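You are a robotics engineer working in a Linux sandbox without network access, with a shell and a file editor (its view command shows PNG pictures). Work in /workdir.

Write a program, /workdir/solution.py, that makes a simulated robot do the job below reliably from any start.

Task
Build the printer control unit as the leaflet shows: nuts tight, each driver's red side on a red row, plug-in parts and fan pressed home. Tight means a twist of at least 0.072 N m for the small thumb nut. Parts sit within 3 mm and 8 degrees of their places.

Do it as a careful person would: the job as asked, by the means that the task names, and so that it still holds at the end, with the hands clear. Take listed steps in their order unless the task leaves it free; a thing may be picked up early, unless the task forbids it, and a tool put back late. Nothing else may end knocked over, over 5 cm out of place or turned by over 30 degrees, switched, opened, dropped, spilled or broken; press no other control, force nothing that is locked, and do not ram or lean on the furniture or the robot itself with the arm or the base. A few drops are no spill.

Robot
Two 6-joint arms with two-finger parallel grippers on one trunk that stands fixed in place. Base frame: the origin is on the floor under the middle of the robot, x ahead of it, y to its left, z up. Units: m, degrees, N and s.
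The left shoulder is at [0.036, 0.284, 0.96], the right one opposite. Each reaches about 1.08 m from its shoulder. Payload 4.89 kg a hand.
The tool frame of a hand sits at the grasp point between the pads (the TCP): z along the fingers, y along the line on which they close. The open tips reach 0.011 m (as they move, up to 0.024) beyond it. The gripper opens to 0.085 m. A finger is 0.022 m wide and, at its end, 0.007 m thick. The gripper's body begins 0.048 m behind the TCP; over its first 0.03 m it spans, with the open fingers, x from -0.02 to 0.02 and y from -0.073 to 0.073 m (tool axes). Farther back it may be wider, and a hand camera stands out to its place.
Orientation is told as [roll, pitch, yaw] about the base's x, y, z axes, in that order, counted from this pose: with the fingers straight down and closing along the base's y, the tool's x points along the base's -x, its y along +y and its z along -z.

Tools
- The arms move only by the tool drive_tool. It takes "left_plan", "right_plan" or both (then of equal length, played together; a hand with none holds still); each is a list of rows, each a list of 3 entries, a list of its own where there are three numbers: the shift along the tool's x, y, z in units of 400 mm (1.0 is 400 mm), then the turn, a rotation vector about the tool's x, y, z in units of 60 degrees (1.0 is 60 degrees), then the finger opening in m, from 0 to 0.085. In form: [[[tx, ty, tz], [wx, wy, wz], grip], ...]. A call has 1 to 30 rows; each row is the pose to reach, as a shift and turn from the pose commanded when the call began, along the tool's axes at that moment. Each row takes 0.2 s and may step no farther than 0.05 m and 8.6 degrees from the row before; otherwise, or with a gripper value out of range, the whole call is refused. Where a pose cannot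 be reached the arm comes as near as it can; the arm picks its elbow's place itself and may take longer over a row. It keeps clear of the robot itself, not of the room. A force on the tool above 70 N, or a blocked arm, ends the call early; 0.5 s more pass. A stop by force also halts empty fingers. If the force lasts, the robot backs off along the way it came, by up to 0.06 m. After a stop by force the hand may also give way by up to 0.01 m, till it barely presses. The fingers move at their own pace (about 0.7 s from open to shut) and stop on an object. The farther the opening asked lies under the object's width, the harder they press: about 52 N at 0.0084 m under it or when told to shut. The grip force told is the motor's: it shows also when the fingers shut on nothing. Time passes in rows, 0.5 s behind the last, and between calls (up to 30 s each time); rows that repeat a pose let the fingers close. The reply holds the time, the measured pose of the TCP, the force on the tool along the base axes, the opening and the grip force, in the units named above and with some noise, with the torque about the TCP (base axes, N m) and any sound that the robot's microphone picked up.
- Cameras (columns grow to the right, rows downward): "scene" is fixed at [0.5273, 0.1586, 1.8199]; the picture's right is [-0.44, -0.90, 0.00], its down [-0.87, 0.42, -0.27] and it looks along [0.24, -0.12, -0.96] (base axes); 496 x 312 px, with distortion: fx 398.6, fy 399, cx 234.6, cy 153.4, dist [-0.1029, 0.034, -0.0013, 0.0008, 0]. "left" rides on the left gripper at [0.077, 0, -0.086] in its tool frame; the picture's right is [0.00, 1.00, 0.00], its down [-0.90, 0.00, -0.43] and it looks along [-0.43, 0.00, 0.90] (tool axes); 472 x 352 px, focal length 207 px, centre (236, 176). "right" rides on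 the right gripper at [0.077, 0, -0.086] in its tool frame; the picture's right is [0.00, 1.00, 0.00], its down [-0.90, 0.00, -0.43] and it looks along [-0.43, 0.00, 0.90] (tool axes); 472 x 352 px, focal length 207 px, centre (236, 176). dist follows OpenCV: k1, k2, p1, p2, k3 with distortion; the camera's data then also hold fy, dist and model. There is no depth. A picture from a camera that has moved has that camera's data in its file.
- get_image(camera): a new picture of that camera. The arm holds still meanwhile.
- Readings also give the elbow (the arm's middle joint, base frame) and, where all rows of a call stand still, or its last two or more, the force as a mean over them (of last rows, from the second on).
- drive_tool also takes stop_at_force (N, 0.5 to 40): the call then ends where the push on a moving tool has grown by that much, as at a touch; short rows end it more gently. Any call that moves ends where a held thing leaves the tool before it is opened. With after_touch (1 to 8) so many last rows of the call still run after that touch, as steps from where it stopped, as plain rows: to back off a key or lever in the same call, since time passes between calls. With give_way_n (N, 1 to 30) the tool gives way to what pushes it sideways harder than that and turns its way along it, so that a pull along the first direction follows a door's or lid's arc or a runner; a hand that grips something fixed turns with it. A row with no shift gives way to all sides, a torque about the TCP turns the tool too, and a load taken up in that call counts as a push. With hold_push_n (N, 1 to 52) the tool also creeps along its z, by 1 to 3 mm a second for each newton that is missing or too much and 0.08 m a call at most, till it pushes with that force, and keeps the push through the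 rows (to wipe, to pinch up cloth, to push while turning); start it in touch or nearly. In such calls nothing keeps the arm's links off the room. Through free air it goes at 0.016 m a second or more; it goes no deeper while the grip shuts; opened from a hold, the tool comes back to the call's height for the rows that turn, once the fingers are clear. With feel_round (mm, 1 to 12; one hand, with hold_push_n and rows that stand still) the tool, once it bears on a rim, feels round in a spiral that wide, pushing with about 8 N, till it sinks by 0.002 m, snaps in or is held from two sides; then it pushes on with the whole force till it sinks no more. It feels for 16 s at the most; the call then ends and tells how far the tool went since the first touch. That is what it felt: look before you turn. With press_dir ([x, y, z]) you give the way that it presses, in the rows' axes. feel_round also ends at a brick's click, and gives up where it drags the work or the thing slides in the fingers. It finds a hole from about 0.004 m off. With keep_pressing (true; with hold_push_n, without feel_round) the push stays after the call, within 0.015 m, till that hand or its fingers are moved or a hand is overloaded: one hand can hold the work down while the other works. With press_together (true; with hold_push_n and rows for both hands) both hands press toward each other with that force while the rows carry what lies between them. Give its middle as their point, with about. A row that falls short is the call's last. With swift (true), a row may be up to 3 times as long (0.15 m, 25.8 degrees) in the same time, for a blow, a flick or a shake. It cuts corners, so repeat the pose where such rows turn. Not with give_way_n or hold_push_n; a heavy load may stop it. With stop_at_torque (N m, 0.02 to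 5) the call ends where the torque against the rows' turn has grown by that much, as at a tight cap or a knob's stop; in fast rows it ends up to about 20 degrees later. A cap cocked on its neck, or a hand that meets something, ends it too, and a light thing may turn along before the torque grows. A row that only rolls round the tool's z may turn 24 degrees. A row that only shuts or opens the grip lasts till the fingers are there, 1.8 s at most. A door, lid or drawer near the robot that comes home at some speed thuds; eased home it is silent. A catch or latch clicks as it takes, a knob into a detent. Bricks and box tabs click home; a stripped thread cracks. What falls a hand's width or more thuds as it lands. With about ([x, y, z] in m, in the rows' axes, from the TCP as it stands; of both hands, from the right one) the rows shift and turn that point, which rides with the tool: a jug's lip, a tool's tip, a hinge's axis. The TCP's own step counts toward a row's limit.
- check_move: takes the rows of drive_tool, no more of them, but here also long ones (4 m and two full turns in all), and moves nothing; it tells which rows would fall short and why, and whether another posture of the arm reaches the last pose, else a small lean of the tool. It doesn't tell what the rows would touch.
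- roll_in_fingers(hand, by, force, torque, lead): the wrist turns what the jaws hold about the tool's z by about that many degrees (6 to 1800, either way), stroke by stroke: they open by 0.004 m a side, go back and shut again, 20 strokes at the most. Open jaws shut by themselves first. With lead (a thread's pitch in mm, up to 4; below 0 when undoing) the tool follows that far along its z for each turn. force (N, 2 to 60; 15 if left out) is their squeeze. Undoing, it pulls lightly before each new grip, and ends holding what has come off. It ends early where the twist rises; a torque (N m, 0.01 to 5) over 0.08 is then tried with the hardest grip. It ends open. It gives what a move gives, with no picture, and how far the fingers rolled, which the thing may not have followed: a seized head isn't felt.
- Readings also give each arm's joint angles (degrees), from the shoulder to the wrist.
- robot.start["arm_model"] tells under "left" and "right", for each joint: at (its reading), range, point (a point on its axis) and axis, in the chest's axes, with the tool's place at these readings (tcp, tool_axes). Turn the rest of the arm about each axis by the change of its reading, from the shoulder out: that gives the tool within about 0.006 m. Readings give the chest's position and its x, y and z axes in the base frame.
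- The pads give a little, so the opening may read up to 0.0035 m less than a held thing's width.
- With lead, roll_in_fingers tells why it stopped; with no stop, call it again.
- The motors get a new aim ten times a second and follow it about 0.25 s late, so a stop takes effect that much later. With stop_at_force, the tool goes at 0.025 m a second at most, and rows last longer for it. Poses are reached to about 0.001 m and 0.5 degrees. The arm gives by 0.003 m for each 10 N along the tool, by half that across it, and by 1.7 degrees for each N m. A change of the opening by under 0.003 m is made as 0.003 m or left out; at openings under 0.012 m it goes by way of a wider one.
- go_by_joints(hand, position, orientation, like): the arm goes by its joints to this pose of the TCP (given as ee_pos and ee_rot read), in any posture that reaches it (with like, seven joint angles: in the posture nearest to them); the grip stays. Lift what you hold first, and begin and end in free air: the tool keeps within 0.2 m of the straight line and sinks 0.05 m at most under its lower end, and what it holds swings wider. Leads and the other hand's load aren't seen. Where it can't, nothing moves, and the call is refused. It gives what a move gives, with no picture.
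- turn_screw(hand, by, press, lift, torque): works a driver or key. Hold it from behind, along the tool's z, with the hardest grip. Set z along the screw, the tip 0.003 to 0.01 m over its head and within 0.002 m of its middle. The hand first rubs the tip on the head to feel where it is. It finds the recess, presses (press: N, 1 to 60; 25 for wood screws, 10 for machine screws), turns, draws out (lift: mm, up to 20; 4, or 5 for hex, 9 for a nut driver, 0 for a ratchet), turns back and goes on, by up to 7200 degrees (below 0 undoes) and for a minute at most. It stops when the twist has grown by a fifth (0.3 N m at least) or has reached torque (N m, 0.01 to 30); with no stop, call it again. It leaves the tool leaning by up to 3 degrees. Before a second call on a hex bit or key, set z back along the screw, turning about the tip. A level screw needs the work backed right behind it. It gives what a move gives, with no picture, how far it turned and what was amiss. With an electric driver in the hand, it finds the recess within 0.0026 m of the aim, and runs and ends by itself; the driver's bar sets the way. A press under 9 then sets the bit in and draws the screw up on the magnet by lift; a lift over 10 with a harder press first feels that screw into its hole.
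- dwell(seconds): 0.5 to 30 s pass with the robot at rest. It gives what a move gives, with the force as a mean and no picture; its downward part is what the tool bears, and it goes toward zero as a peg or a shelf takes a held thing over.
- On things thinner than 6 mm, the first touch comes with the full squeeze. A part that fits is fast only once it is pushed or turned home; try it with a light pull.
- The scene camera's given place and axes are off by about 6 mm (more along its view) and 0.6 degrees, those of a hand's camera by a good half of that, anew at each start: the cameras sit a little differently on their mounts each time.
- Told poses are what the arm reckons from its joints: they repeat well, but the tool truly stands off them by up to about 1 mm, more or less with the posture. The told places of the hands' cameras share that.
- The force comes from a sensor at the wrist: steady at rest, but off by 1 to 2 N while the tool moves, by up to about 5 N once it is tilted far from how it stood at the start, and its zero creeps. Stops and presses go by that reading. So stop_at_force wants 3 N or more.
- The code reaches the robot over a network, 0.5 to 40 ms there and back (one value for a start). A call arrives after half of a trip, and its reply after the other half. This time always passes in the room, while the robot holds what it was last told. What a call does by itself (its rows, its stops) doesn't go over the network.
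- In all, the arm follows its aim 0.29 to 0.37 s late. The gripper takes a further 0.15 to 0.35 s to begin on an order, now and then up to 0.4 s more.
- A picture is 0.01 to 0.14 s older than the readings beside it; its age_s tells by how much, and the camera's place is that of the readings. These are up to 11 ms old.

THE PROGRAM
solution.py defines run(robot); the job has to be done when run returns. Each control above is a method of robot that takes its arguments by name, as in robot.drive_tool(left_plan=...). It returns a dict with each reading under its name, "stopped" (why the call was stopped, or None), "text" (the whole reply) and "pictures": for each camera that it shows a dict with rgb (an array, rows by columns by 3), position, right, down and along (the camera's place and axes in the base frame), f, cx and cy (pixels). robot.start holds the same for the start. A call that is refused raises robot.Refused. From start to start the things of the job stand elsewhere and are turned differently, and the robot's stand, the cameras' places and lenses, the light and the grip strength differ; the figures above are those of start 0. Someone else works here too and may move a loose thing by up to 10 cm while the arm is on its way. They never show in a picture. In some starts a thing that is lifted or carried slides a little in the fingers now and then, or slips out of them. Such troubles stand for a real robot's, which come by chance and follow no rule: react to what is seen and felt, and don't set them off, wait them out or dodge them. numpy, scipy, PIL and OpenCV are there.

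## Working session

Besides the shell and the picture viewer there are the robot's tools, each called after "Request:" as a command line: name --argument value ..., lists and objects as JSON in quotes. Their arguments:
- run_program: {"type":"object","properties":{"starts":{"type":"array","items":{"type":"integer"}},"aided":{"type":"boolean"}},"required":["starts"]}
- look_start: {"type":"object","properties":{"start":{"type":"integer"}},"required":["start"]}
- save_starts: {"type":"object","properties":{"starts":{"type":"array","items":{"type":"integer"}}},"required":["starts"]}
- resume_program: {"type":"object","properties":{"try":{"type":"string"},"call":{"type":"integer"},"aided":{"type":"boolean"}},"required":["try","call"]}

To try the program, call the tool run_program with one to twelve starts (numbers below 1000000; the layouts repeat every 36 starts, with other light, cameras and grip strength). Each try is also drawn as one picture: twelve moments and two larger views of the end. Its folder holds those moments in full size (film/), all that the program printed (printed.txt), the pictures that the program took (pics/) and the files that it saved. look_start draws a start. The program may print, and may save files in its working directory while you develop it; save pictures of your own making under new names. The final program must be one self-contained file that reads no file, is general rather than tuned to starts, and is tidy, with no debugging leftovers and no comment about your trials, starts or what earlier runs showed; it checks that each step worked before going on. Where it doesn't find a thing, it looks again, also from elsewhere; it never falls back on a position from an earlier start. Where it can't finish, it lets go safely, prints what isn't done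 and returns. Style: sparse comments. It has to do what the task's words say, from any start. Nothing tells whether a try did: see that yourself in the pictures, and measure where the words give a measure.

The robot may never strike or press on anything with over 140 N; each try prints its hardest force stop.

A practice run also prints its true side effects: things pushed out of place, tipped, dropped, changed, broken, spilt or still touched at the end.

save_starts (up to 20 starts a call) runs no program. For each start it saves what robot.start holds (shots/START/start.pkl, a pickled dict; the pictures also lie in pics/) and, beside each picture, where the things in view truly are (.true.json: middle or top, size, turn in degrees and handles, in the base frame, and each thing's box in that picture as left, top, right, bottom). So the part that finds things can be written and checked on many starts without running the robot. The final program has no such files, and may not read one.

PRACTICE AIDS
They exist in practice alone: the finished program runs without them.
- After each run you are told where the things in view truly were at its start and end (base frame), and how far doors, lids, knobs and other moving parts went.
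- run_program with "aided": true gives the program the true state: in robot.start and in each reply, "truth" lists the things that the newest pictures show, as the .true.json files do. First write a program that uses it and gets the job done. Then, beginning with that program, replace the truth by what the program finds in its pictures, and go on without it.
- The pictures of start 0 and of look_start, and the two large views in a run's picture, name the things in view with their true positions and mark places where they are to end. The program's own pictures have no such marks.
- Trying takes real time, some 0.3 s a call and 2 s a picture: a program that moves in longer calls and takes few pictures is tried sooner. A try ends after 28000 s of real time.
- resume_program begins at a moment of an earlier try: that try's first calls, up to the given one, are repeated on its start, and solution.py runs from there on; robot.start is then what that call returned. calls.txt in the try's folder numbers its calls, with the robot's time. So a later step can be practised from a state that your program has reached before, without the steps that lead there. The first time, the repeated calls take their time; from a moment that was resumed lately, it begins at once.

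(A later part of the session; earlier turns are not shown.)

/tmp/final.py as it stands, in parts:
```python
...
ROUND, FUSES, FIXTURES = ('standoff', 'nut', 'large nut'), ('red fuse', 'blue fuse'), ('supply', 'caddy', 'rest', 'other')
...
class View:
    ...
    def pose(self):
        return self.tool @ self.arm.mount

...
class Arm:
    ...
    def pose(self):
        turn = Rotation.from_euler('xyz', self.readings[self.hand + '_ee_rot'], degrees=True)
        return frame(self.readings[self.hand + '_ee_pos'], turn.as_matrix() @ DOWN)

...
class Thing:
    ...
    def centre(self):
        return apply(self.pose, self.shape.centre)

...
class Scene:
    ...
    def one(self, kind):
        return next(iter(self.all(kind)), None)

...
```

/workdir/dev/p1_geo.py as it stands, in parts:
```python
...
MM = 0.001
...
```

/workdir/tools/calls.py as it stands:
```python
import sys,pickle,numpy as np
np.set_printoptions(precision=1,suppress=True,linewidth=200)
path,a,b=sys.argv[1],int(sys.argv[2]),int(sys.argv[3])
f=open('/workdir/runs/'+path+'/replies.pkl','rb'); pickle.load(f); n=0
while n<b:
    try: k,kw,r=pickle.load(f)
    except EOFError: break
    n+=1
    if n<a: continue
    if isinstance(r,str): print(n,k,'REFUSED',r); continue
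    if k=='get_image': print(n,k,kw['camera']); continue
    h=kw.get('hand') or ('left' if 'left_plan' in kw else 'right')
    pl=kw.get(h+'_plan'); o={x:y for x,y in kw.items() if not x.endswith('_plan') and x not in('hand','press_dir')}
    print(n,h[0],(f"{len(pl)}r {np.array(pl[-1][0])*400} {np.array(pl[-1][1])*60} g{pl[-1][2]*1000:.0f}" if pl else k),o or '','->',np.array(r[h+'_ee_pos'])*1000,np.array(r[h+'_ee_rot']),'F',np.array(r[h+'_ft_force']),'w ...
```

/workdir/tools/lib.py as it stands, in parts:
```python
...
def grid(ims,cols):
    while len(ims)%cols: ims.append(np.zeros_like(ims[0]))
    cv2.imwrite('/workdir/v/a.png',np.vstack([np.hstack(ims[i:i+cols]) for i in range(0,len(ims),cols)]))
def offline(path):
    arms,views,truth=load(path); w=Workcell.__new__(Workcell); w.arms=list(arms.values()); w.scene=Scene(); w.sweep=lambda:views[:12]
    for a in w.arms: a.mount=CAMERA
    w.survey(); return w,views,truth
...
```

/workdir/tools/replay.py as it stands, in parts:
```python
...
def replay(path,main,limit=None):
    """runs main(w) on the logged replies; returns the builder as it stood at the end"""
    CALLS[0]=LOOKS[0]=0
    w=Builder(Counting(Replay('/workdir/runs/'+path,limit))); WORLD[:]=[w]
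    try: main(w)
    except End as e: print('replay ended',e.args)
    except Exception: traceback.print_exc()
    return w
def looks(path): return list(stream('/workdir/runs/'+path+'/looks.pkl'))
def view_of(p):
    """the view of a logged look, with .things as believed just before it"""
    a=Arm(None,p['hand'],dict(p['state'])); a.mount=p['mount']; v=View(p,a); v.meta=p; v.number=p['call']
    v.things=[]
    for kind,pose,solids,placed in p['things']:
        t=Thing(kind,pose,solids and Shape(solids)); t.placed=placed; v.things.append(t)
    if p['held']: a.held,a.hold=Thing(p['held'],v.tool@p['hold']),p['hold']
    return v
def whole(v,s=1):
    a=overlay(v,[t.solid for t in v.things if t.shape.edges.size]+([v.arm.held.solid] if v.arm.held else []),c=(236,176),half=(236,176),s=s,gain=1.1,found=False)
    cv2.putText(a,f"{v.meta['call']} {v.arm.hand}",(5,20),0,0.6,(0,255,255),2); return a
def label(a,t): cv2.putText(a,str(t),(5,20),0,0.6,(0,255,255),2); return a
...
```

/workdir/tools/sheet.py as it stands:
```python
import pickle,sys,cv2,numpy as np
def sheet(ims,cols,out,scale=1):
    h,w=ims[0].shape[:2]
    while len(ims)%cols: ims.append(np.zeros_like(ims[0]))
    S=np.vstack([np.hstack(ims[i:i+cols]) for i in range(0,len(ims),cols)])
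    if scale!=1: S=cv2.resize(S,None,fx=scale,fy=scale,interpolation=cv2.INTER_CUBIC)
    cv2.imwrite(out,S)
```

View /workdir/v/a.png

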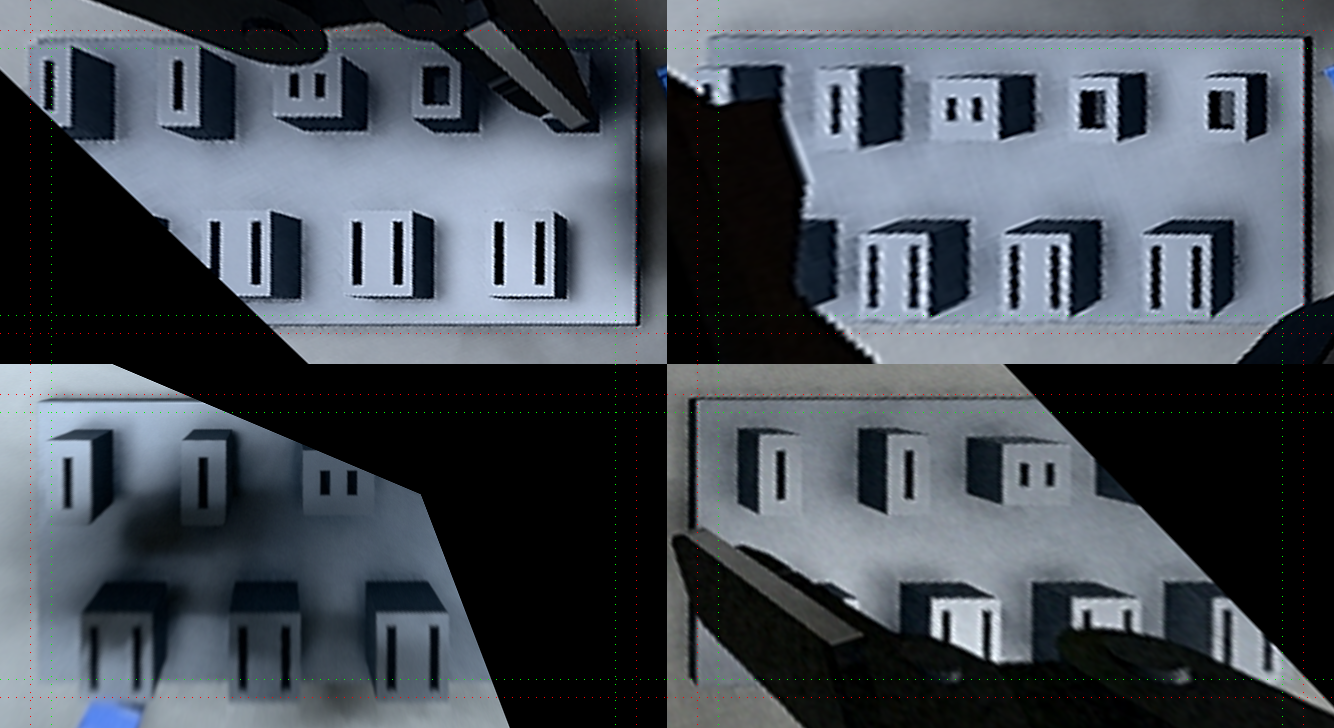

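```bash
cd /workdir; sed -n 186,442p dev/p6_scene.py
```

```text
        plan, xs, ys = self.plan_view(views, dark, self.table + 12 * MM, 3 * MM)
        plan[(xs < self.front + 0.02) | (xs > self.back - 0.02)] = 0
        for row, column in np.argwhere(cv2.blur(plan, (3, 3)) > 0.4):
            point = np.array([xs[row], ys[column], self.table + 5 * MM])
            if all(np.linalg.norm(point - blot) > 8 * MM for blot in self.blots) and all(
                    thing.distance(point) > 25 * MM for thing in self.things):
                self.blots.append(point)

    def find_caddy(self, views):
        """The caddy is as grey as the table, but its slots and the sides of its blocks are dark."""
        def grooves(view):
            light = np.log(cv2.GaussianBlur(view.image[..., 0], (0, 0), 0.7) + 20)
            grey = 1 - cv2.dilate(view.signs[:5].max(0), np.ones((9, 9), np.uint8)) / np.float32(255)
            return np.minimum(cv2.morphologyEx(light, cv2.MORPH_BLACKHAT, np.ones((9, 9), np.uint8)), 0.6) * grey

        shape, scale, half = SHAPES['caddy'], 2.5 * MM, 42
        plan, xs, ys = self.plan_view(views, grooves, self.table + 10 * MM, scale)
        plan[xs > self.back - 0.01] = 0
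        grid = np.stack([*np.mgrid[-half:half + 1, -half:half + 1] * scale, np.full((2 * half + 1,) * 2, 10 * MM)], -1)
        blocks = (shape.distance(grid) < 0).astype(np.float32)
        plate = (shape.distance(grid - Z * 8 * MM) < 0).astype(np.float32)
        pattern, found = blocks - plate * blocks.sum() / plate.sum(), []
        for yaw in range(0, 360, 3):
            turned = cv2.warpAffine(pattern, cv2.getRotationMatrix2D((half, half), yaw, 1), pattern.shape)
            _, score, _, (column, row) = cv2.minMaxLoc(cv2.filter2D(plan, -1, turned, borderType=cv2.BORDER_CONSTANT))
            found.append((score, frame([xs[row], ys[column], self.table], rot(Z * yaw * DEG))))
        best = max((self.fit_caddy(T, views) for _, T in sorted(found, key=lambda entry: -entry[0])[:6]), key=lambda fit: fit.support)
        if best.quality > 0.25:
            self.things.append(Thing('caddy', best.pose))

    def fit_caddy(self, T, views):
        """The slots all run one way, and along them a fit easily settles in a wrong place."""
        views, others = nearest_views(views, T[:3, 3], 3) or views[:1], self.others(self.one('caddy'))
        return max((refine(SHAPES['caddy'], T @ frame(Y * y * MM), views, (4, 4, 0.3, 0.1, 0.1, 3), others, reaches=(5, 4, 3, 2))
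                    for y in (0, -5, 5, -10, 10)), key=lambda fit: fit.support)

    def floors(self, view, blob):
        """The heights of the surfaces that a small thing seen at a blob may lie on."""
        floors = [self.table]
        for kind, levels in (('caddy', (5, 12)), ('supply', (DECK,)), ('board', (PCB_TOP, SOCKET_TOP))):
            for thing, level in itertools.product(self.all(kind), levels):
                floor = thing.pose[2, 3] + level * MM
                if (np.abs(apply(inv(thing.pose), view.on_plane(blob.mean(0), floor + 6 * MM))[:2]) < thing.shape.half[0, :2] + 0.02).all():
                    floors.append(floor)
        return [floor for floor in floors if floor == max(floors) or not self.hidden(view.pose, view.on_plane(blob.mean(0), floor + 10 * MM))]

    def triangulate(self, view, sign, blob):
        """The height at which the latest pictures from elsewhere show a blob's colour on its line of sight, and those pictures."""
        heights = self.table + np.arange(0, 0.09, 0.002)
        points = view.on_plane(np.tile(blob.mean(0), (len(heights), 1)), heights)
        others = [other for other in self.recent if unit(other.pose[:3, 3] - points[25]) @ unit(view.pose[:3, 3] - points[25]) < 0.97]
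        votes = np.array([other.sample(cv2.blur((other.signs[SIGNS.index(sign)] > 127).astype(np.float32), (11, 11)),
                                       other.project(points)[None])[0] for other in others]).reshape(-1, len(heights))
        best = votes.sum(0).argmax()
        return heights[best], [other for other, vote in zip(others, votes) if vote[best] > 0.3]

    def on_caddy(self, thing):
        return not thing.perched(self) and thing.shape.radius < 0.03 and any(
            caddy.distance(thing.centre * (1, 1, 0) + Z * self.table) < 4 * MM for caddy in self.all('caddy'))

    def lodged(self, thing):
        """Whether a plug-in part stands upright in the caddy, where it may sit tight."""
        return thing.kind not in STANDING and thing.pose[2, 2] > 0.8 and self.on_caddy(thing)

    def on_unit(self, view, blob):
        """Whether a blob is seen against the supply, the board or what is built on them."""
        return any(self.accounts(thing, view, blob, 3) > 0.5 for thing in self.all(*LANDMARK))

    def hidden(self, camera, point):
        """Whether something stands between a camera and what lies at a point."""
        to = apply(inv(camera), point)
        solids = [(thing.shape, inv(camera) @ thing.pose) for thing in self.things if np.linalg.norm(thing.centre - point) > 8 * MM]
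        return first_hit(solids, unit(to)[None])[0][0] < np.linalg.norm(to) - 10 * MM

    def exposure(self, camera, thing):
        """The share of a thing that no other thing hides from a camera."""
        to = apply(inv(camera) @ thing.pose, thing.shape.dots[::len(thing.shape.dots) // 40])
        depths = first_hit([(shape, inv(camera) @ T) for shape, T in self.others(thing)], unit(to))[0]
        return np.mean(depths > np.linalg.norm(to, axis=1) - 10 * MM)

    def witnesses(self, views, point, count=3):
        return nearest_views([view for view in views if not self.hidden(view.pose, point)], point, count)

    def weigh(self, kind, T, views, leaning):
        """A thing fitted to the views by colour and then by outline, with a merit for how well it fits and rests."""
        shape, give = SHAPES[kind], np.array((2, 2, 3, 12, 12, 6) if leaning else (2, 2, 0.3, 1, 1, 6))
        T = climb(shape, T, views, give * 0.8, 5 if leaning else 3, 48 if leaning else 24)[0]
        near = [thing.solid for thing in self.things if thing.distance(apply(T, shape.centre)) < 0.04]
        fit = refine(shape, T, views, give, near, reaches=(2.5, 2))
        (score,), (area,) = agreement(shape, fit.pose[None], views)
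        thing = Thing(kind, fit.pose)
        thing.views, thing.share, thing.quality = views, score / max(area, 1), fit.quality
        afloat = abs(min(self.room(shape, fit.pose), self.height(shape, fit.pose))) * (fit.pose[2, 2] < 0.95 or kind in ROUND)
        usual = abs(thing.pose[2, :3] @ RESTS[kind][0]) > 0.9 and thing.pose[2, 2] > -0.5
        plain = kind in ROUND and sum(np.linalg.norm(view.pose[:3, 3] - thing.centre) < 0.2 for view in views) > 1
        thing.merit = (score + 3 * fit.support - 1.2 * fit.length) / len(views) + usual * (8 if plain else 25) - 20 * max(afloat - 1, 0)
        return thing

    def identify(self, sign, view, blob, views, tries=3, sought=None):
        """The thing that best explains a blob, or None. A kind that is sought may lie in any way, others as they usually do."""
        found, floors = [], self.floors(view, blob)
        uneven = floors != [self.table]
        askew = uneven or bool(sought)
        height, partners = self.triangulate(view, sign, blob) if sought and uneven else (None, [])
        for floor, kind in itertools.product([height] if partners else floors, [sought] if sought else SUSPECTS[sign]):
            point = view.on_plane(blob.mean(0), floor + 8 * MM)
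            seeing = [view] + (partners[::-1] or [other for other in self.witnesses(views, point) if other is not view])[:2]
            choices = [resting_turns(kind, rest) for rest, up in enumerate(RESTS[kind]) if up[2] < 1 or kind not in FUSES or uneven]
            for rest, choice in enumerate(choices + [ANY_TURN] * (askew and tries > 3)):
                poses = guesses(kind, choice, view, sign, blob, floor, bool(partners))
                for T in best_of(SHAPES[kind], poses, seeing, tries - 1 if rest in (0, len(choices)) else 1):
                    search = ((12, 12, 0, 0, 0, 15), 6, 48) if kind == 'fan' else ((1.5, 1.5, 0, 0, 0, 5), 2, 20)
                    T, score, _ = climb(SHAPES[kind], T, seeing, *search)
                    found.append((score / len(seeing) * (1 if rest else 1.3), kind, T, seeing))
        found.sort(key=lambda entry: -entry[0])
        found = [self.weigh(kind, T, seeing, leaning) for score, kind, T, seeing in found[:tries] if score > 0
                 for leaning in {False, askew}]
        thing = max(found, key=lambda thing: thing.merit, default=None)
        DEBUG.append((sign, len(blob), found, thing and self.accounts(thing, view, blob, 1.2)))
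        share, quality = (0.45, 0.45) if sought and not uneven else (0.18, 0.3)
        good = thing and thing.merit > 35 and thing.share > share and thing.quality > quality
        return thing if good and self.accounts(thing, view, blob, 1.2) > 0.75 else None

    def obstacle(self, sign, view, blob):
        """A box round a large patch of colour on the table that belongs to no known kind of thing, or None."""
        (x, y), sides, yaw = cv2.minAreaRect((view.on_plane(blob, self.table + 10 * MM)[:, :2] / MM).astype(np.float32))
        if sign == 'bright' or min(sides) <= 14 or self.floors(view, blob) != [self.table]:
            return None
        return Thing('other', frame([x * MM, y * MM, self.table], rot(Z * yaw * DEG)), Shape([box('table', 0, 0, *sides, 0, 28, trust=0)]))

    @staticmethod
    def accounts(thing, view, blob, slack):
        """The share of a blob's pixels that look at a thing, or past it by less than slack mm."""
        eye, radius = view.pose[:3, 3], thing.shape.radius + slack * MM
        rays = view.rays(blob[::1 + len(blob) // 40].astype(float)) @ view.pose[:3, :3].T
        nearest = rays @ (thing.centre - eye)
        if np.linalg.norm(eye + rays * nearest[:, None] - thing.centre, axis=1).min() > radius:
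            return 0
        depths = nearest[:, None] + np.arange(-radius, radius, 1.5 * slack * MM)
        return (thing.distance(eye + rays[:, None] * depths[..., None]).min(1) < slack * MM).mean()

    def take_in(self, views, wanted=None):
        """Adds what these views show that is not known yet; on the unit itself, only things of the wanted kind."""
        blobs = [(sign, view, blob) for view in views for sign in SUSPECTS for blob in view.blobs(sign)]
        blobs = [(sign, view, blob, view.on_plane(blob.mean(0), self.table + 6 * MM)) for sign, view, blob in blobs]
        blobs.sort(key=lambda b: (list(SUSPECTS).index(b[0]), not b[1].shows(b[3], 12 * MM), -len(b[2])))
        for sign, view, blob, where in blobs:
            on_unit = self.on_unit(view, blob)
            where = view.on_plane(blob.mean(0), self.table + 0.05) if on_unit else where
            distance = np.linalg.norm(view.pose[:3, 3] - where)
            area = len(blob) * (distance / view.f / MM) ** 2
            inside = self.front - 0.02 < where[0] < self.back - 4 * MM and abs(where[1]) < 0.66
            if not inside or distance > (0.42 if len(views) > 1 else 0.3) or area < 30 or not view.shows(where, 12 * MM * (len(views) == 1)):
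                continue
            known = [thing for thing in self.things if thing.kind not in ('caddy', 'rest', *LANDMARK) and not (on_unit and thing.placed)]
            if any(self.accounts(thing, view, blob, 3) > 0.5 for thing in known):
                continue
            if not on_unit and not self.on_table(view, sign, blob, views):
                continue
            thing = not on_unit and self.identify(sign, view, blob, views)
            if not thing and wanted in SUSPECTS[sign] and (on_unit or area < 3 * (SHAPES[wanted].radius / MM) ** 2):
                thing = self.identify(sign, view, blob, [], 6, wanted)
            thing = thing or not on_unit and self.obstacle(sign, view, blob)
            if thing:
                thing.stray = len(views) == 1
                self.things.append(thing)

    def review(self, view, target=None, wanted=None):
        """Forgets the loose things that have gone, measures the target anew, and adds what has turned up."""
        if target and target.kind in LANDMARK:
            if not self.locate(target, view):
                raise Moved(f'the {target.kind} is not where it was')
            target = None
        caddy = self.one('caddy')
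        if target and caddy and caddy.distance(target.centre) < 0.025:
            fit = self.fit_caddy(caddy.pose, [view])
            caddy.pose = fit.pose if fit.quality > 0.5 and fit.support > 50 else caddy.pose
        if target and target.perched(self):
            wanted = target.kind
        if wanted:
            base = next(thing for thing in self.all('board') + self.all('supply') if thing.placed)
            if view.shows(base.centre) and np.linalg.norm(base.centre - view.pose[:3, 3]) < 0.25:
                self.locate(base, view)
            view.discount([thing.solid for thing in self.things if thing.placed or thing.kind == 'board'])
            self.recent = self.recent[-3:] + [view]
        for thing in [thing for thing in self.things if thing.kind not in FIXTURES + ('board',) and not thing.placed]:
            near = np.linalg.norm(thing.centre - view.pose[:3, 3]) < 0.25
            if thing is target or near and view.shows(thing.centre, 10 * MM) and not self.hidden(view.pose, thing.centre):
                blobs = [(sign, blob) for sign in SUSPECTS if thing.kind in SUSPECTS[sign] for blob in view.blobs(sign)
                         if self.accounts(thing, view, blob, 4) > 0.4]
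                if not blobs or thing is target:
                    self.things.remove(thing)
                if blobs and thing is target:
                    sign, blob = max(blobs, key=lambda entry: len(entry[1]) * (thing.kind != 'driver' or entry[0] == 'blue'))
                    views = thing.views if agreement(thing.shape, thing.pose[None], [view])[0][0] > 0 else []
                    better = not wanted and self.identify(sign, view, blob, views, 6) or self.identify(sign, view, blob, views, 6, thing.kind)
                    if better:
                        vars(thing).update(vars(better), failures=thing.failures)
                    else:
                        thing.failures += 1
                    if thing.failures < 5:
                        self.things.append(thing)
        self.things = [thing for thing in self.things if thing.kind != 'other' or not view.shows(thing.centre, thing.shape.radius)
                       or np.linalg.norm(thing.centre - view.pose[:3, 3]) > 0.25 or self.hidden(view.pose, thing.centre + Z * 0.02)]
        self.take_in([view], wanted)

    def on_table(self, view, sign, blob, views):
        """Whether other views show the blob's colour at the same place, unlike things on the floor."""
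        points = view.on_plane(np.tile(blob[len(blob) // 2], (12, 1)), self.table + np.linspace(0, 0.06, 12))
        others = [other for other in self.witnesses(views, points[1], count=4) if other is not view]
        votes = [other.sample(cv2.dilate(other.signs[SIGNS.index(sign)], np.ones((7, 7), np.uint8)), other.project(points)[None])[0]
                 for other in others]
        return not others or np.mean(votes, 0).max() > 75


def turned_round(view, T):
    """Whether a driver, seen along its rows, shows its red side where the pose T has the black one."""
    end = np.sign(apply(inv(T), view.pose[:3, 3])[1]) * 10.25
    red, black = (view.sample(view.signs[SIGNS.index('red')], view.project(apply(T, points * MM))[None]).mean() / 255
                  for side in BOTH for points in [np.array([(side * x, end, z) for x in (5.7, 6.35, 7) for z in (1, 2, 3, 4)])])
    return black > max(red, 0.35)


def find_mount(view):
    """How a camera sits on its hand, from where it sees the fingers."""
    def fit(start, reaches):
        result = Fit([(view, view.gripper, lambda x: inv(nudged(start, x)), [])], MOUNT_SPREADS, reaches)
        return result.support, nudged(start, result.x)

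    starts = [shifted(CAMERA, CAMERA[:3, :3] @ offset * MM) for offset in itertools.product((-6, -3, 0, 3, 6), (-4, 0, 4), (-4, 0, 4))]
    return fit(max((fit(start, (4, 3)) for start in starts), key=lambda result: result[0])[1], (3, 2))[1]


def calibrate(views, things):
    """Refines the cameras' mounts together with the poses of large, level things that several views show."""
    arms = list(dict.fromkeys(view.arm for view in views))

    def mount(arm, x):
        return nudged(arm.mount, x[6 * arms.index(arm):])

    def pose(thing, x):
        k = 6 * len(arms) + 4 * things.index(thing)
        return nudged(thing.pose, np.concatenate([x[k:k + 3], Z * x[k + 3]]))

    terms = [(view, view.gripper, lambda x, arm=arm: inv(mount(arm, x)), [])
             for arm in arms for view in [view for view in views if view.arm is arm][:3]]
    terms += [(view, thing.shape, lambda x, v=view, t=thing: inv(v.tool @ mount(v.arm, x)) @ pose(t, x),
               [other.solid for other in things if other is not thing])
              for thing in things for view in views if np.linalg.norm(view.pose[:3, 3] - thing.centre) < 0.36]
    x = Fit(terms, np.concatenate([MOUNT_SPREADS] * len(arms) + [[3 * MM] * 3 + [DEG]] * len(things)), (4, 3, 2, 2)).x
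    for thing in things:
        thing.pose = pose(thing, x)
    for arm in arms:
        arm.mount = mount(arm, x)
```

```bash
cd /workdir; awk -F'[][]' '$2>=725 && $2<=780' runs/039_start59/notes.txt | cut -c1-200 | head -50; python3 tools/calls.py 039_start59 738 752 | cut -c1-150
```

```text
[746] SETBACK fan Setback('there is no way to take hold of it') pick 
[747] === slot 18 fan
[747] SETBACK fan Setback('there is no way to take hold of it') pick 
[747] === slot 18 fan
[747] SETBACK fan Setback('there is no way to take hold of it') pick 
[747] === slot 18 fan
[747] SETBACK fan Setback('there is no way to take hold of it') pick 
[747] === slot 18 fan
[747] SETBACK fan Setback('there is no way to take hold of it') pick 
[774] === slot 18 fan
[779] descent fan pass lowest False touched False early 0.4 [ 0.6 -0.8 -1.1]
[780] grip width 6.0 of 5.5
738 get_image right
739 r 15r [-0.   0.2 -0.2] [ -0.2  -0.  -60. ] g85  -> [ 776.7 -481.4  807.9] [  0.   -0.1 120. ] F [ 0.2 -1.  -1.2] w85.1 t 2149.4  
740 get_image right
741 r 6r [0.4 0.  0.3] [-0.   0.1  0. ] g85  -> [ 776.8 -481.4  807.3] [  0.1  -0.1 120. ] F [-0.2 -1.1 -1.6] w85.1 t 2154.5  
742 get_image right
743 r 11r [ 0.4  0.  -0.7] [  0.1   0.1 -30. ] g85  -> [ 777.2 -482.9  807.8] [  0.1  -0.1 149.9] F [ 0.2 -0.6 -1.2] w85.1 t 2160.6  
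744 get_image right
745 r 16r [-26.1  10.7   7.5] [25.9 18.  58.5] g85  -> [ 748.7 -478.6  800.7] [-30.    2.6  89.6] F [-0.3 -0.1 -0.9] w85.1 t 2167.6  
746 get_image right
747 r 4r [  0.   0. -30.] [ 0.  0. -0.] g85  -> [ 734.7 -477.1  826.2] [-30.    2.6  89.6] F [ 0.1  0.1 -1.2] w85.1 t 2172.4  
748 r 21r [ -31.4   63.9 -159.3] [-25.6  21.4  88. ] g85  -> [ 600.  -439.8  930.7] [0.1 0.1 0.1] F [ 0.4 -0.7 -1.4] w85.1 t 2189.0  
749 l 10r [-109.8 -299.8   21.3] [-0.2 -0.2 -0.1] g85  -> [710.5 140.4 909.8] [ 0.  -0.1 -0.1] F [ 0.3  2.  -0.9] w85.1 t 2191.6  
750 get_image left
751 l 6r [  0.8 199.6  -0.2] [-0.   0.1 -0.1] g85  -> [708.6 340.5 909.6] [-0.1 -0.1 -0.1] F [ 0.9  1.2 -1.4] w85.1 t 2193.5  
752 get_image left
```

```bash
cd /workdir; cat > /tmp/a.py <<'E'
exec(open('/workdir/tools/replay.py').read())
ims=[]
for p in looks('039_start59'):
    if p['call'] in (736,738,742,746,776,777,778) :
        v=view_of(p); ims.append(whole(v,1))
        print(p['call'],[(t.kind,(t.centre/MM).round().tolist(),t.pose[2,:3].round(2).tolist()) for t in v.things if not t.placed and t.centre[1]<-0.3])
grid(ims,3)
E
python3 /tmp/a.py 2>&1 | tail | cut -c1-400; sed -n '/^    def build/,$p' dev/p9_build.py
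```

```text
736 [('rest', [925.0, -402.0, 737.0], [0.0, 0.0, 1.0]), ('other', [920.0, -424.0, 745.0], [0.0, 0.0, 1.0]), ('fan', [777.0, -482.0, 753.0], [1.0, 0.01, 0.0]), ('fan', [777.0, -482.0, 753.0], [1.0, 0.0, -0.0]), ('other', [735.0, -634.0, 745.0], [0.0, 0.0, 1.0]), ('other', [930.0, -371.0, 745.0], [0.0, 0.0, 1.0]), ('fan', [777.0, -482.0, 753.0], [1.0, 0.0, -0.0])]
738 [('rest', [925.0, -402.0, 737.0], [0.0, 0.0, 1.0]), ('other', [920.0, -424.0, 745.0], [0.0, 0.0, 1.0]), ('fan', [777.0, -482.0, 753.0], [1.0, 0.0, -0.0]), ('other', [735.0, -634.0, 745.0], [0.0, 0.0, 1.0]), ('other', [930.0, -371.0, 745.0], [0.0, 0.0, 1.0]), ('fan', [777.0, -482.0, 753.0], [1.0, 0.0, -0.0]), ('fan', [777.0, -482.0, 753.0], [1.0, 0.01, -0.0])]
742 [('rest', [925.0, -402.0, 737.0], [0.0, 0.0, 1.0]), ('other', [920.0, -424.0, 745.0], [0.0, 0.0, 1.0]), ('other', [735.0, -634.0, 745.0], [0.0, 0.0, 1.0]), ('other', [930.0, -371.0, 745.0], [0.0, 0.0, 1.0]), ('fan', [777.0, -482.0, 753.0], [1.0, 0.01, -0.0]), ('fan', [777.0, -482.0, 753.0], [1.0, 0.0, -0.0]), ('fan', [777.0, -481.0, 753.0], [1.0, -0.01, 0.0])]
746 [('rest', [925.0, -402.0, 737.0], [0.0, 0.0, 1.0]), ('other', [920.0, -424.0, 745.0], [0.0, 0.0, 1.0]), ('other', [735.0, -634.0, 745.0], [0.0, 0.0, 1.0]), ('other', [930.0, -371.0, 745.0], [0.0, 0.0, 1.0]), ('fan', [777.0, -481.0, 753.0], [1.0, -0.01, 0.0]), ('fan', [777.0, -482.0, 753.0], [1.0, -0.01, 0.0]), ('fan', [777.0, -482.0, 753.0], [1.0, -0.01, 0.0])]
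776 [('rest', [925.0, -402.0, 737.0], [0.0, 0.0, 1.0]), ('fan', [777.0, -482.0, 752.0], [1.0, 0.0, -0.0]), ('other', [923.0, -399.0, 745.0], [0.0, 0.0, 1.0])]
```

View /workdir/v/a.png

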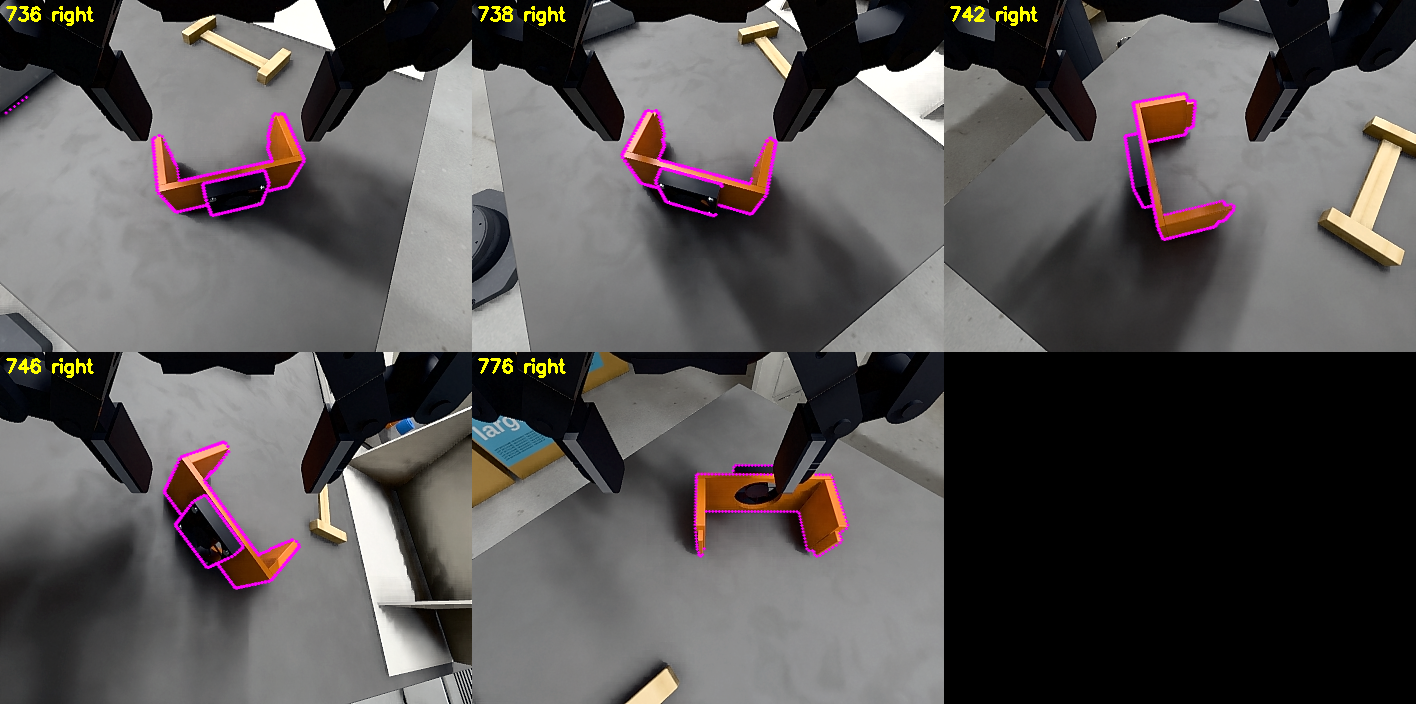

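```bash
cd /workdir; cat tools/sub.py; python3 tools/calls.py 039_start56 502 570 | cut -c1-200 | grep -v "^5[0-9][0-9] l 1r \[ *-\?0\. *-\?0\. *-\?0\.\]" | head -70
```

```text
def sub(p,a,b):
    import glob; p=glob.glob('/workdir/dev/'+p+'*.py')[0]
    s=open(p).read(); assert s.count(a)==1,(p,a,s.count(a)); open(p,'w').write(s.replace(a,b))
def between(p,a,b,new):
    """replaces from the start of a up to the start of b"""
    import glob; p=glob.glob('/workdir/dev/'+p+'*.py')[0]
    s=open(p).read(); assert s.count(a)==1,(p,a,s.count(a)); i=s.index(a); j=s.index(b,i+1) if b else len(s); open(p,'w').write(s[:i]+new+s[j:])
502 l 8r [67.  -2.6 60.2] [ -0.1   0.5 -15.5] g85  -> [775.8 -67.6 790.6] [  0.1   0.9 122.8] F [-0.2  1.1 -0.5] w84.8 t 1652.8  
503 get_image left
504 l 6r [-1.9 -0.6 16.5] [-1.8  0.5 -1. ] g32  -> [775.5 -66.3 774.6] [  2.    1.4 123.9] F [0.5 0.4 0.2] w32.4 t 1654.9  
506 l 6r [-0.4 -0.1 18.5] [0.1 0.  0.1] g32 {'stop_at_force': 4} -> [774.8 -65.9 755.8] [  2.    1.4 123.9] F [-0.5  0.5 -0.6] w32.4 t 1657.7  
507 l 6r [0 0 0] [0 0 0] g0  -> [774.7 -66.  758.2] [  1.8   1.6 123.9] F [0.3 1.4 1. ] w0.0 t 1660.0 stopped in row 6 (left ha 
509 l 3r [  0.8  -0.1 -28. ] [-0.  -0.2  0.1] g32  -> [775.7 -65.1 786.3] [  1.8   1.6 123.9] F [ 0.7  1.6 -0.7] w31.9 t 1662.7  
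510 l 30r [-432.8 -110.4 -137.5] [  0.1  -2.4 104.5] g32  -> [628.3 360.6 909.7] [-0.1  0.  19.4] F [-0.1  1.4  0. ] w31.9 t 1669.5  
511 l 8r [  0.3  84.3 -21.2] [-0.1  0.  19.4] g32  -> [600.2 439.7 930.9] [-0.2  0.1 -0.1] F [-0.2  1.2 -0.2] w31.9 t 1671.8  
512 r 19r [-168.5  379.3  139.2] [ -2.2   0.7 -34. ] g85  -> [770.6 -61.  791.3] [ 2.2 -0.1 33.4] F [-0.1 -0.2  0.4] w85.2 t 1677.0  
513 get_image right
514 r 19r [ 350.8 -217.  -148.5] [ 2.2 -0.5 33.4] g85  -> [ 602.  -441.1  931.4] [0.  0.2 0.5] F [0.2 0.  0.3] w85.2 t 1681.8  
515 l 22r [-165.7 -490.6  140.6] [  6.1 -10.8  57. ] g85  -> [764.8 -51.5 790.8] [ -0.5 -12.  -57.3] F [-0.5  1.3 -0.9] w85.2 t 1687.7  
516 get_image left
517 l 7r [-6.  -6.5 18.8] [-0.2 12.   1.8] g33  -> [764.4 -63.3 773.1] [  0.   -0.1 -58.9] F [-0.3  1.3 -0.1] w32.9 t 1691.0  
519 l 7r [ 0.   0.  20.6] [0.1 0.1 0.2] g33 {'stop_at_force': 4} -> [764.5 -63.4 753.1] [ -0.1  -0.1 -59.4] F [-0.4  1.1  0.2] w32.9 t 1693.9  
520 l 6r [0 0 0] [0 0 0] g0  -> [764.5 -62.7 753.9] [  0.    0.  -59.4] F [-1.   1.2  2.7] w19.2 t 1696.3  
521 l 6r [  0.   0. -27.] [ 0.  0. -0.] g0 {'stop_at_force': 6} -> [764.5 -63.  780.6] [  0.    0.  -59.4] F [ 0.4  0.9 -1.4] w19.2 t 1698.2  
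522 l 6r [-1.   5.9 11.1] [-0.   0.2  0. ] g0  -> [770.3 -60.9 768.8] [  0.    0.5 -59.4] F [-0.8  0.5 -0.5] w19.2 t 1700.1  
523 l 7r [-0.2 -0.  20. ] [ 0. -0. -0.] g0 {'stop_at_force': 4} -> [770.6 -61.1 754.1] [  0.    0.5 -59.4] F [-0.8  1.   1.9] w19.2 t 1702.1 stopped in row 7 (left ha 
524 l 1r [ 0.   0.  -0.6] [ 0. -0. -0.] g0  -> [770.5 -61.1 754.1] [  0.    0.5 -59.4] F [-0.9  1.   1.1] w19.2 t 1702.9  
526 l 4r [  0.   0. -25.] [ 0. -0. -0.] g29  -> [770.4 -61.1 779.7] [  0.    0.5 -59.4] F [-0.8  1.3 -1. ] w28.8 t 1705.7  
527 l 7r [  9.8   0.1 -13. ] [ -0.  -12.5  -0.3] g85  -> [765.5 -52.7 792.5] [  0.1 -12.  -59. ] F [-0.2  2.5 -0.4] w85.2 t 1708.5  
528 get_image left
529 l 7r [ 6.  -0.1 17.1] [  0.3 -12.    0.7] g33  -> [764.4 -50.9 774.4] [  0.  -23.9 -59.9] F [-1.1  2.  -0.7] w32.9 t 1711.9  
531 l 7r [ 0.1 -0.  20.8] [-0.1 -0.1 -0.1] g33 {'stop_at_force': 4} -> [768.4 -58.6 755.8] [  0.  -23.9 -59.9] F [-0.5  1.7 -0.9] w32.9 t 1714.9  
532 l 6r [0 0 0] [0 0 0] g0  -> [768.3 -58.6 756.3] [  0.  -23.9 -59.9] F [-0.7  1.9  1.7] w18.0 t 1717.1  
533 l 5r [ -3.6   0.  -26.2] [-0. -0. -0.] g0 {'stop_at_force': 6} -> [765.1 -52.  781.1] [  0.  -23.9 -59.9] F [-0.6  0.6 -0.8] w18.0 t 1718.9  
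534 l 6r [-2.6 -0.5 11.2] [ 0.1 -0.3 -0. ] g0  -> [768.1 -57.9 771.8] [ -0.3 -24.4 -59.8] F [-1.1  1.4 -0.7] w18.0 t 1720.8  
535 l 7r [ 8.3  0.1 18.2] [-0. -0. -0.] g0 {'stop_at_force': 4} -> [768.4 -58.1 756.4] [ -0.2 -24.4 -59.8] F [-0.8  1.5  0.2] w18.0 t 1722.9 stopped in row 7 (left ha 
536 l 1r [-0.2 -0.  -0.5] [0. 0. 0.] g0  -> [768.4 -58.  756.4] [ -0.3 -24.4 -59.8] F [-1.   1.7 -0.3] w18.0 t 1723.7  
538 l 4r [  0.   0. -25.] [-0. -0. -0.] g28  -> [763.4 -49.1 779.9] [ -0.3 -24.4 -59.7] F [-0.9  1.8 -1.8] w27.6 t 1726.5  
539 l 7r [-8.6  0.3 -9.6] [-0.1 12.4 -0. ] g85  -> [765.5 -52.1 792. ] [ -0.1 -12.  -59.8] F [-0.5  1.5 -0.9] w85.2 t 1729.4  
540 get_image left
541 l 22r [ 468.6  104.1 -241.6] [ -6.4  10.8 -59.6] g85  -> [599.7 439.9 930.1] [ 0.1 -0.2 -0.1] F [-0.1  0.7  0. ] w85.2 t 1734.8  
542 r 19r [-172.9  376.5  139.8] [ -2.5   0.5 -29.9] g85  -> [771.4 -62.8 791.2] [ 2.7  0.  30.4] F [-0.3  0.   0.7] w85.2 t 1739.3  
543 get_image right
544 r 6r [ 0.1 -0.1 17.3] [ 0.2  0.  -0. ] g33  -> [770.7 -62.7 774.5] [ 2.7  0.  30.4] F [0.5 0.  0.2] w33.1 t 1741.5  
545 r 1r [ 0.  0. -0.] [0. 0. 0.] g33  -> [770.7 -62.7 774.6] [ 2.7  0.  30.4] F [0.5 0.1 0.2] w33.1 t 1742.3  
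546 r 7r [-0.5  0.2 21.7] [ 0.2  0.  -0. ] g33 {'stop_at_force': 4} -> [771.  -61.3 754.6] [ 2.3  0.3 30.4] F [-0.5  0.1  1.5] w33.6 t 1744.4 stopped in row 7 (right h 
547 r 1r [ 0.   0.  -1.7] [ 0. -0.  0.] g33  -> [771.1 -61.5 756. ] [ 2.3  0.3 30.4] F [-0.6  0.   0.8] w33.1 t 1745.2  
548 r 6r [0 0 0] [0 0 0] g0  -> [771.3 -61.2 759.2] [ 2.3  0.1 30.4] F [-1.8 -0.4  7.1] w0.0 t 1747.9  
549 r 1r [0. 0. 0.] [0. 0. 0.] g33  -> [771.3 -61.1 759.4] [ 2.3  0.1 30.4] F [-0.4  0.2  0.3] w32.9 t 1750.0  
550 r 3r [  0.9  -0.2 -26.6] [-0.2 -0.1 -0. ] g33  -> [771.  -63.3 783.2] [ 2.3  0.1 30.4] F [-0.1  0.  -0.2] w32.9 t 1751.2  
551 r 19r [ 338.4 -232.3 -156.4] [ 2.2 -0.7 30.4] g33  -> [ 600.4 -440.1  930. ] [0.1 0.4 0.2] F [-0.6  0.2 -0.2] w32.9 t 1756.0  
552 l 22r [-162.2 -483.9  139.8] [ 13.6 -21.1  58.3] g85  -> [761.1 -44.6 790.5] [ -1.  -23.9 -59.1] F [-0.9  1.4 -0.6] w85.2 t 1761.0  
553 get_image left
554 l 11r [ 3.4  1.  16.6] [ 0.5 25.3 -0.6] g32  -> [763.9 -46.6 773.8] [ -1.8   1.1 -58.8] F [-0.6  1.2 -0.1] w31.9 t 1764.3  
556 l 7r [-0.5 -0.6 20.9] [-0.3  0.3  0.2] g32 {'stop_at_force': 4} -> [762.7 -47.4 754. ] [ -1.5   1.5 -59.3] F [-0.9  1.4  0.7] w31.9 t 1767.3 stopped in row 7 (left ha 
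557 l 1r [ 0.  -0.  -1.6] [0. 0. 0.] g32  -> [762.8 -47.2 755.4] [ -1.5   1.5 -59.3] F [-1.1  1.2  0.4] w31.9 t 1768.2  
558 l 6r [0 0 0] [0 0 0] g0  -> [762.8 -47.2 755.5] [ -1.5   1.5 -59.3] F [-1.   1.3  0.4] w0.0 t 1770.4  
560 l 4r [ -0.    0.1 -30.5] [-0.  -0.1 -0.3] g32  -> [764.5 -47.5 785.8] [ -1.5   1.5 -59.3] F [-0.1  0.8  0. ] w31.9 t 1773.3  
561 l 6r [ 0.3 -0.4 -5.1] [-0.  -0.1 -0.3] g85  -> [763.5 -47.4 790.7] [ -1.5   1.5 -58.6] F [-0.8  0.5 -0.9] w85.2 t 1776.5  
562 get_image left
563 l 30r [-24.5  -2.  -51.7] [   2.6   -2.4 -151.2] g85  -> [776.1 -69.6 841.6] [-0.1  1.  92.4] F [-1.   0.5 -0.7] w85.2 t 1783.6  
564 l 9r [ 3.6 -2.4 51.1] [  0.4   0.2 -28.3] g85  -> [779.5 -74.1 791.1] [  0.1   1.4 120.9] F [-0.4  0.9 -0.3] w85.2 t 1786.0  
565 get_image left
566 l 6r [-0.1 -0.  17.4] [-0.3 -0.1  0.5] g32  -> [779.5 -74.1 773.8] [  0.    1.4 120.4] F [-0.7  0.5 -0.1] w31.9 t 1788.3  
568 l 7r [ 0.3  0.2 21.2] [-0.4 -0.1 -0. ] g32 {'stop_at_force': 4} -> [779.2 -75.1 753.3] [  0.4   1.1 120.5] F [-0.5  1.2  0.6] w31.9 t 1791.2  
569 l 6r [0 0 0] [0 0 0] g0  -> [780.2 -75.  754.2] [  0.4   1.  120.5] F [-1.1  1.3  4.1] w18.0 t 1793.8  
570 l 6r [  0.2   0.1 -27. ] [-0.  0.  0.] g0 {'stop_at_force': 6} -> [780.  -75.3 779.8] [  0.5   1.  120.5] F [-0.2  0.9 -0.8] w18.0 t 1795.7  
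```

```bash
cd /workdir; cat > /tmp/a.py <<'E'
exec(open('/workdir/tools/replay.py').read())
ims=[]
for p in looks('039_start56'):
    if 502<=p['call']<=568:
        v=view_of(p); a=whole(v,2); h,w=a.shape[:2]; a=np.ascontiguousarray(a[60:460,w//2-170:w//2+170]); ims.append(label(a,p['call']))
        print(p['call'],[((t.centre/MM).round().tolist(),t.pose[2,:3].round(2).tolist()) for t in v.things if t.kind=='red fuse'])
grid(ims,5)
E
python3 /tmp/a.py 2>&1 | tail -20 | cut -c1-400
```

```text
503 [([770.0, -60.0, 732.0], [1.0, -0.0, 0.05])]
513 [([770.0, -60.0, 733.0], [1.0, -0.03, 0.04])]
516 [([770.0, -60.0, 733.0], [1.0, -0.01, 0.06])]
528 [([770.0, -61.0, 734.0], [1.0, -0.0, 0.06])]
540 [([770.0, -61.0, 733.0], [1.0, -0.0, 0.05])]
543 [([770.0, -61.0, 733.0], [1.0, -0.02, 0.05])]
553 [([770.0, -61.0, 733.0], [1.0, -0.02, 0.04])]
562 [([767.0, -55.0, 733.0], [1.0, 0.03, 0.04])]
565 [([775.0, -67.0, 733.0], [1.0, -0.0, 0.04])]
```

View /workdir/v/a.png

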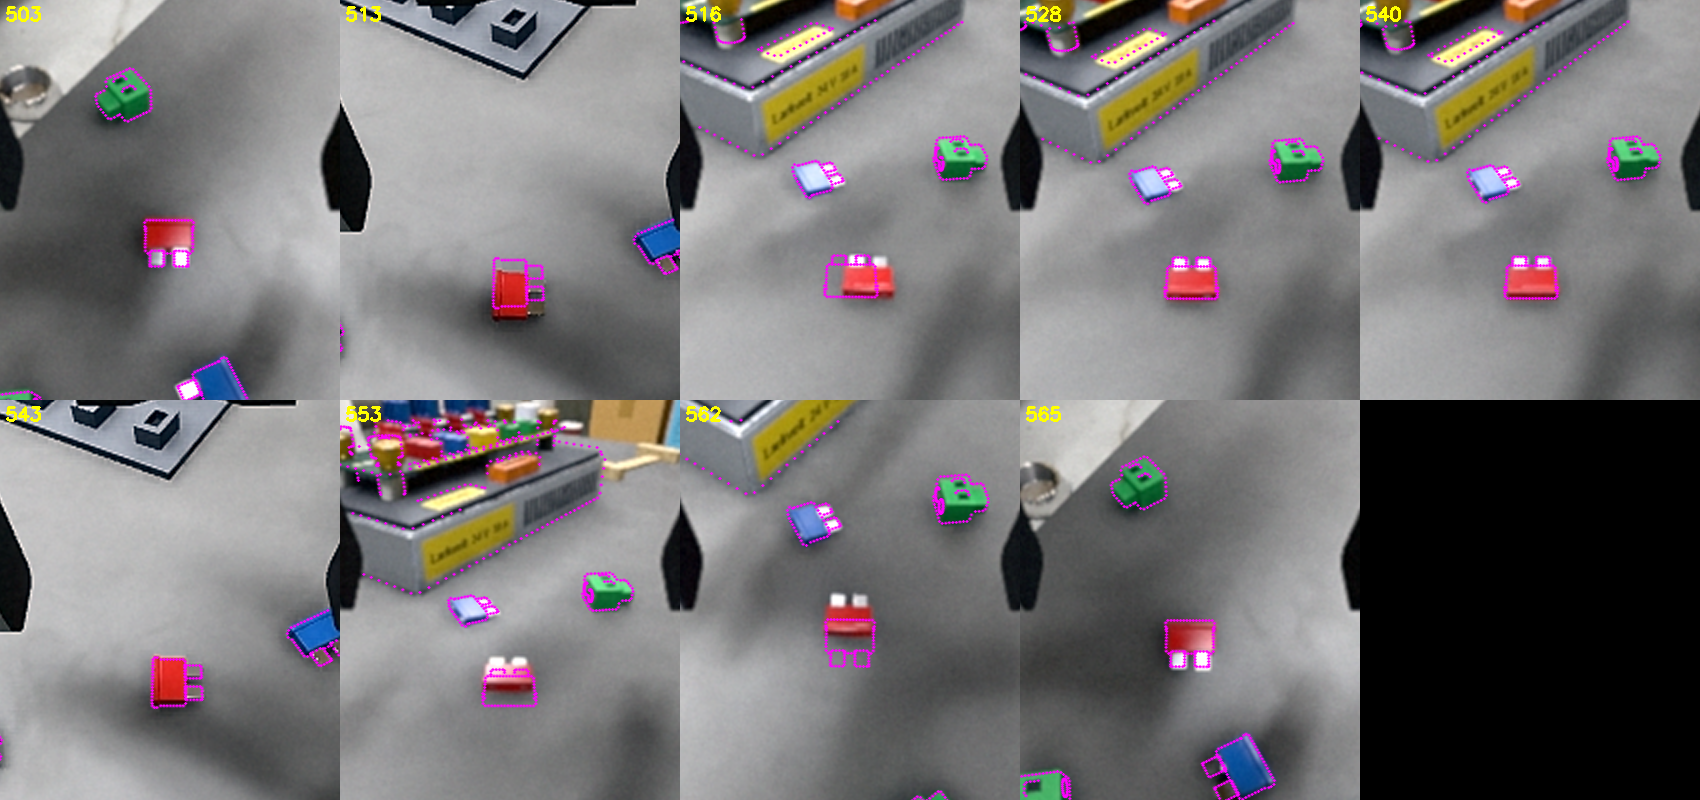

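```bash
cd /workdir; cat > /tmp/chk.py <<'E'
import sys
exec(open('/workdir/tools/replay.py').read())
for r in sys.argv[1:]:
    w,views,truth=offline(r)
    c=w.scene.one('caddy')
    from collections import Counter
    n=Counter(t.kind for t in w.scene.things if t.kind not in('other','rest'))
    print(r,None if c is None else ((c.pose[:2,3]/MM).round(1).tolist(),round(np.degrees(np.arctan2(c.pose[1,0],c.pose[0,0])),1)),' '.join(f'{k[:5]}{v}' for k,v in sorted(n.items())),[t.pose[2,:3].round(2).tolist() for t in w.scene.things if t.kind in FUSES],flush=True)
E
head -20 tools/lib.py | cut -c1-160
(python3 /tmp/chk.py 039_start53 039_start55 039_start56 031_start50 > /tmp/b1.txt 2>&1 &  python3 /tmp/chk.py 039_start57 039_start58 039_start59 037_start49 > /tmp/b2.txt 2>&1; wait); cat /tmp/b1.txt /tmp/b2.txt | cut -c1-230
```

```text
import sys,pickle,glob,time
sys.path.insert(0,'/workdir/tools')
from sheet import sheet
for _f in sorted(glob.glob('/workdir/dev/p[1-9]_*.py')): exec(compile(open(_f).read(),_f,'exec'),globals())
np.set_printoptions(precision=4,suppress=True,linewidth=200)
def load(path):
    L=pickle.load(open(path,'rb')); rd={}; rd.update(L[0]['state']); arms={h:Arm(None,h,rd) for h in HANDS}; views=[]; truth=[]
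    for p in L:
        rd.update(p['state']); v=View(p,arms[p['hand']]); v.meta=p; views.append(v)
        if 'mount' in p: arms[p['hand']].mount=p['mount']
        tr=p.get('truth') or []
        for t in tr['things'] if isinstance(tr,dict) else tr:
            if not any(u['name']==t['name'] and u['centre']==t['centre'] for u in truth): truth.append(t)
    return arms,views,truth
def overlay(view,things,c=None,half=60,s=4,gain=1.3,found=True,flip=True):
    """things: (shape, pose in base)"""
    things=[(sh,inv(view.pose)@T) for sh,T in things]
    if c is None: c=view.pixels(apply(things[0][1],things[0][0].centre))
    hx,hy=(half,half) if np.isscalar(half) else half
    o=np.round(c).astype(int)-(hx,hy); o=np.clip(o,-300,450)
Traceback (most recent call last):
  File "/tmp/chk.py", line 4, in <module>
    w,views,truth=offline(r)
                  ~~~~~~~^^^
  File "<string>", line 45, in offline
  File "<string>", line 7, in load
FileNotFoundError: [Errno 2] No such file or directory: '039_start53'
Traceback (most recent call last):
  File "/tmp/chk.py", line 4, in <module>
    w,views,truth=offline(r)
                  ~~~~~~~^^^
  File "<string>", line 45, in offline
  File "<string>", line 7, in load
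FileNotFoundError: [Errno 2] No such file or directory: '039_start57'
```

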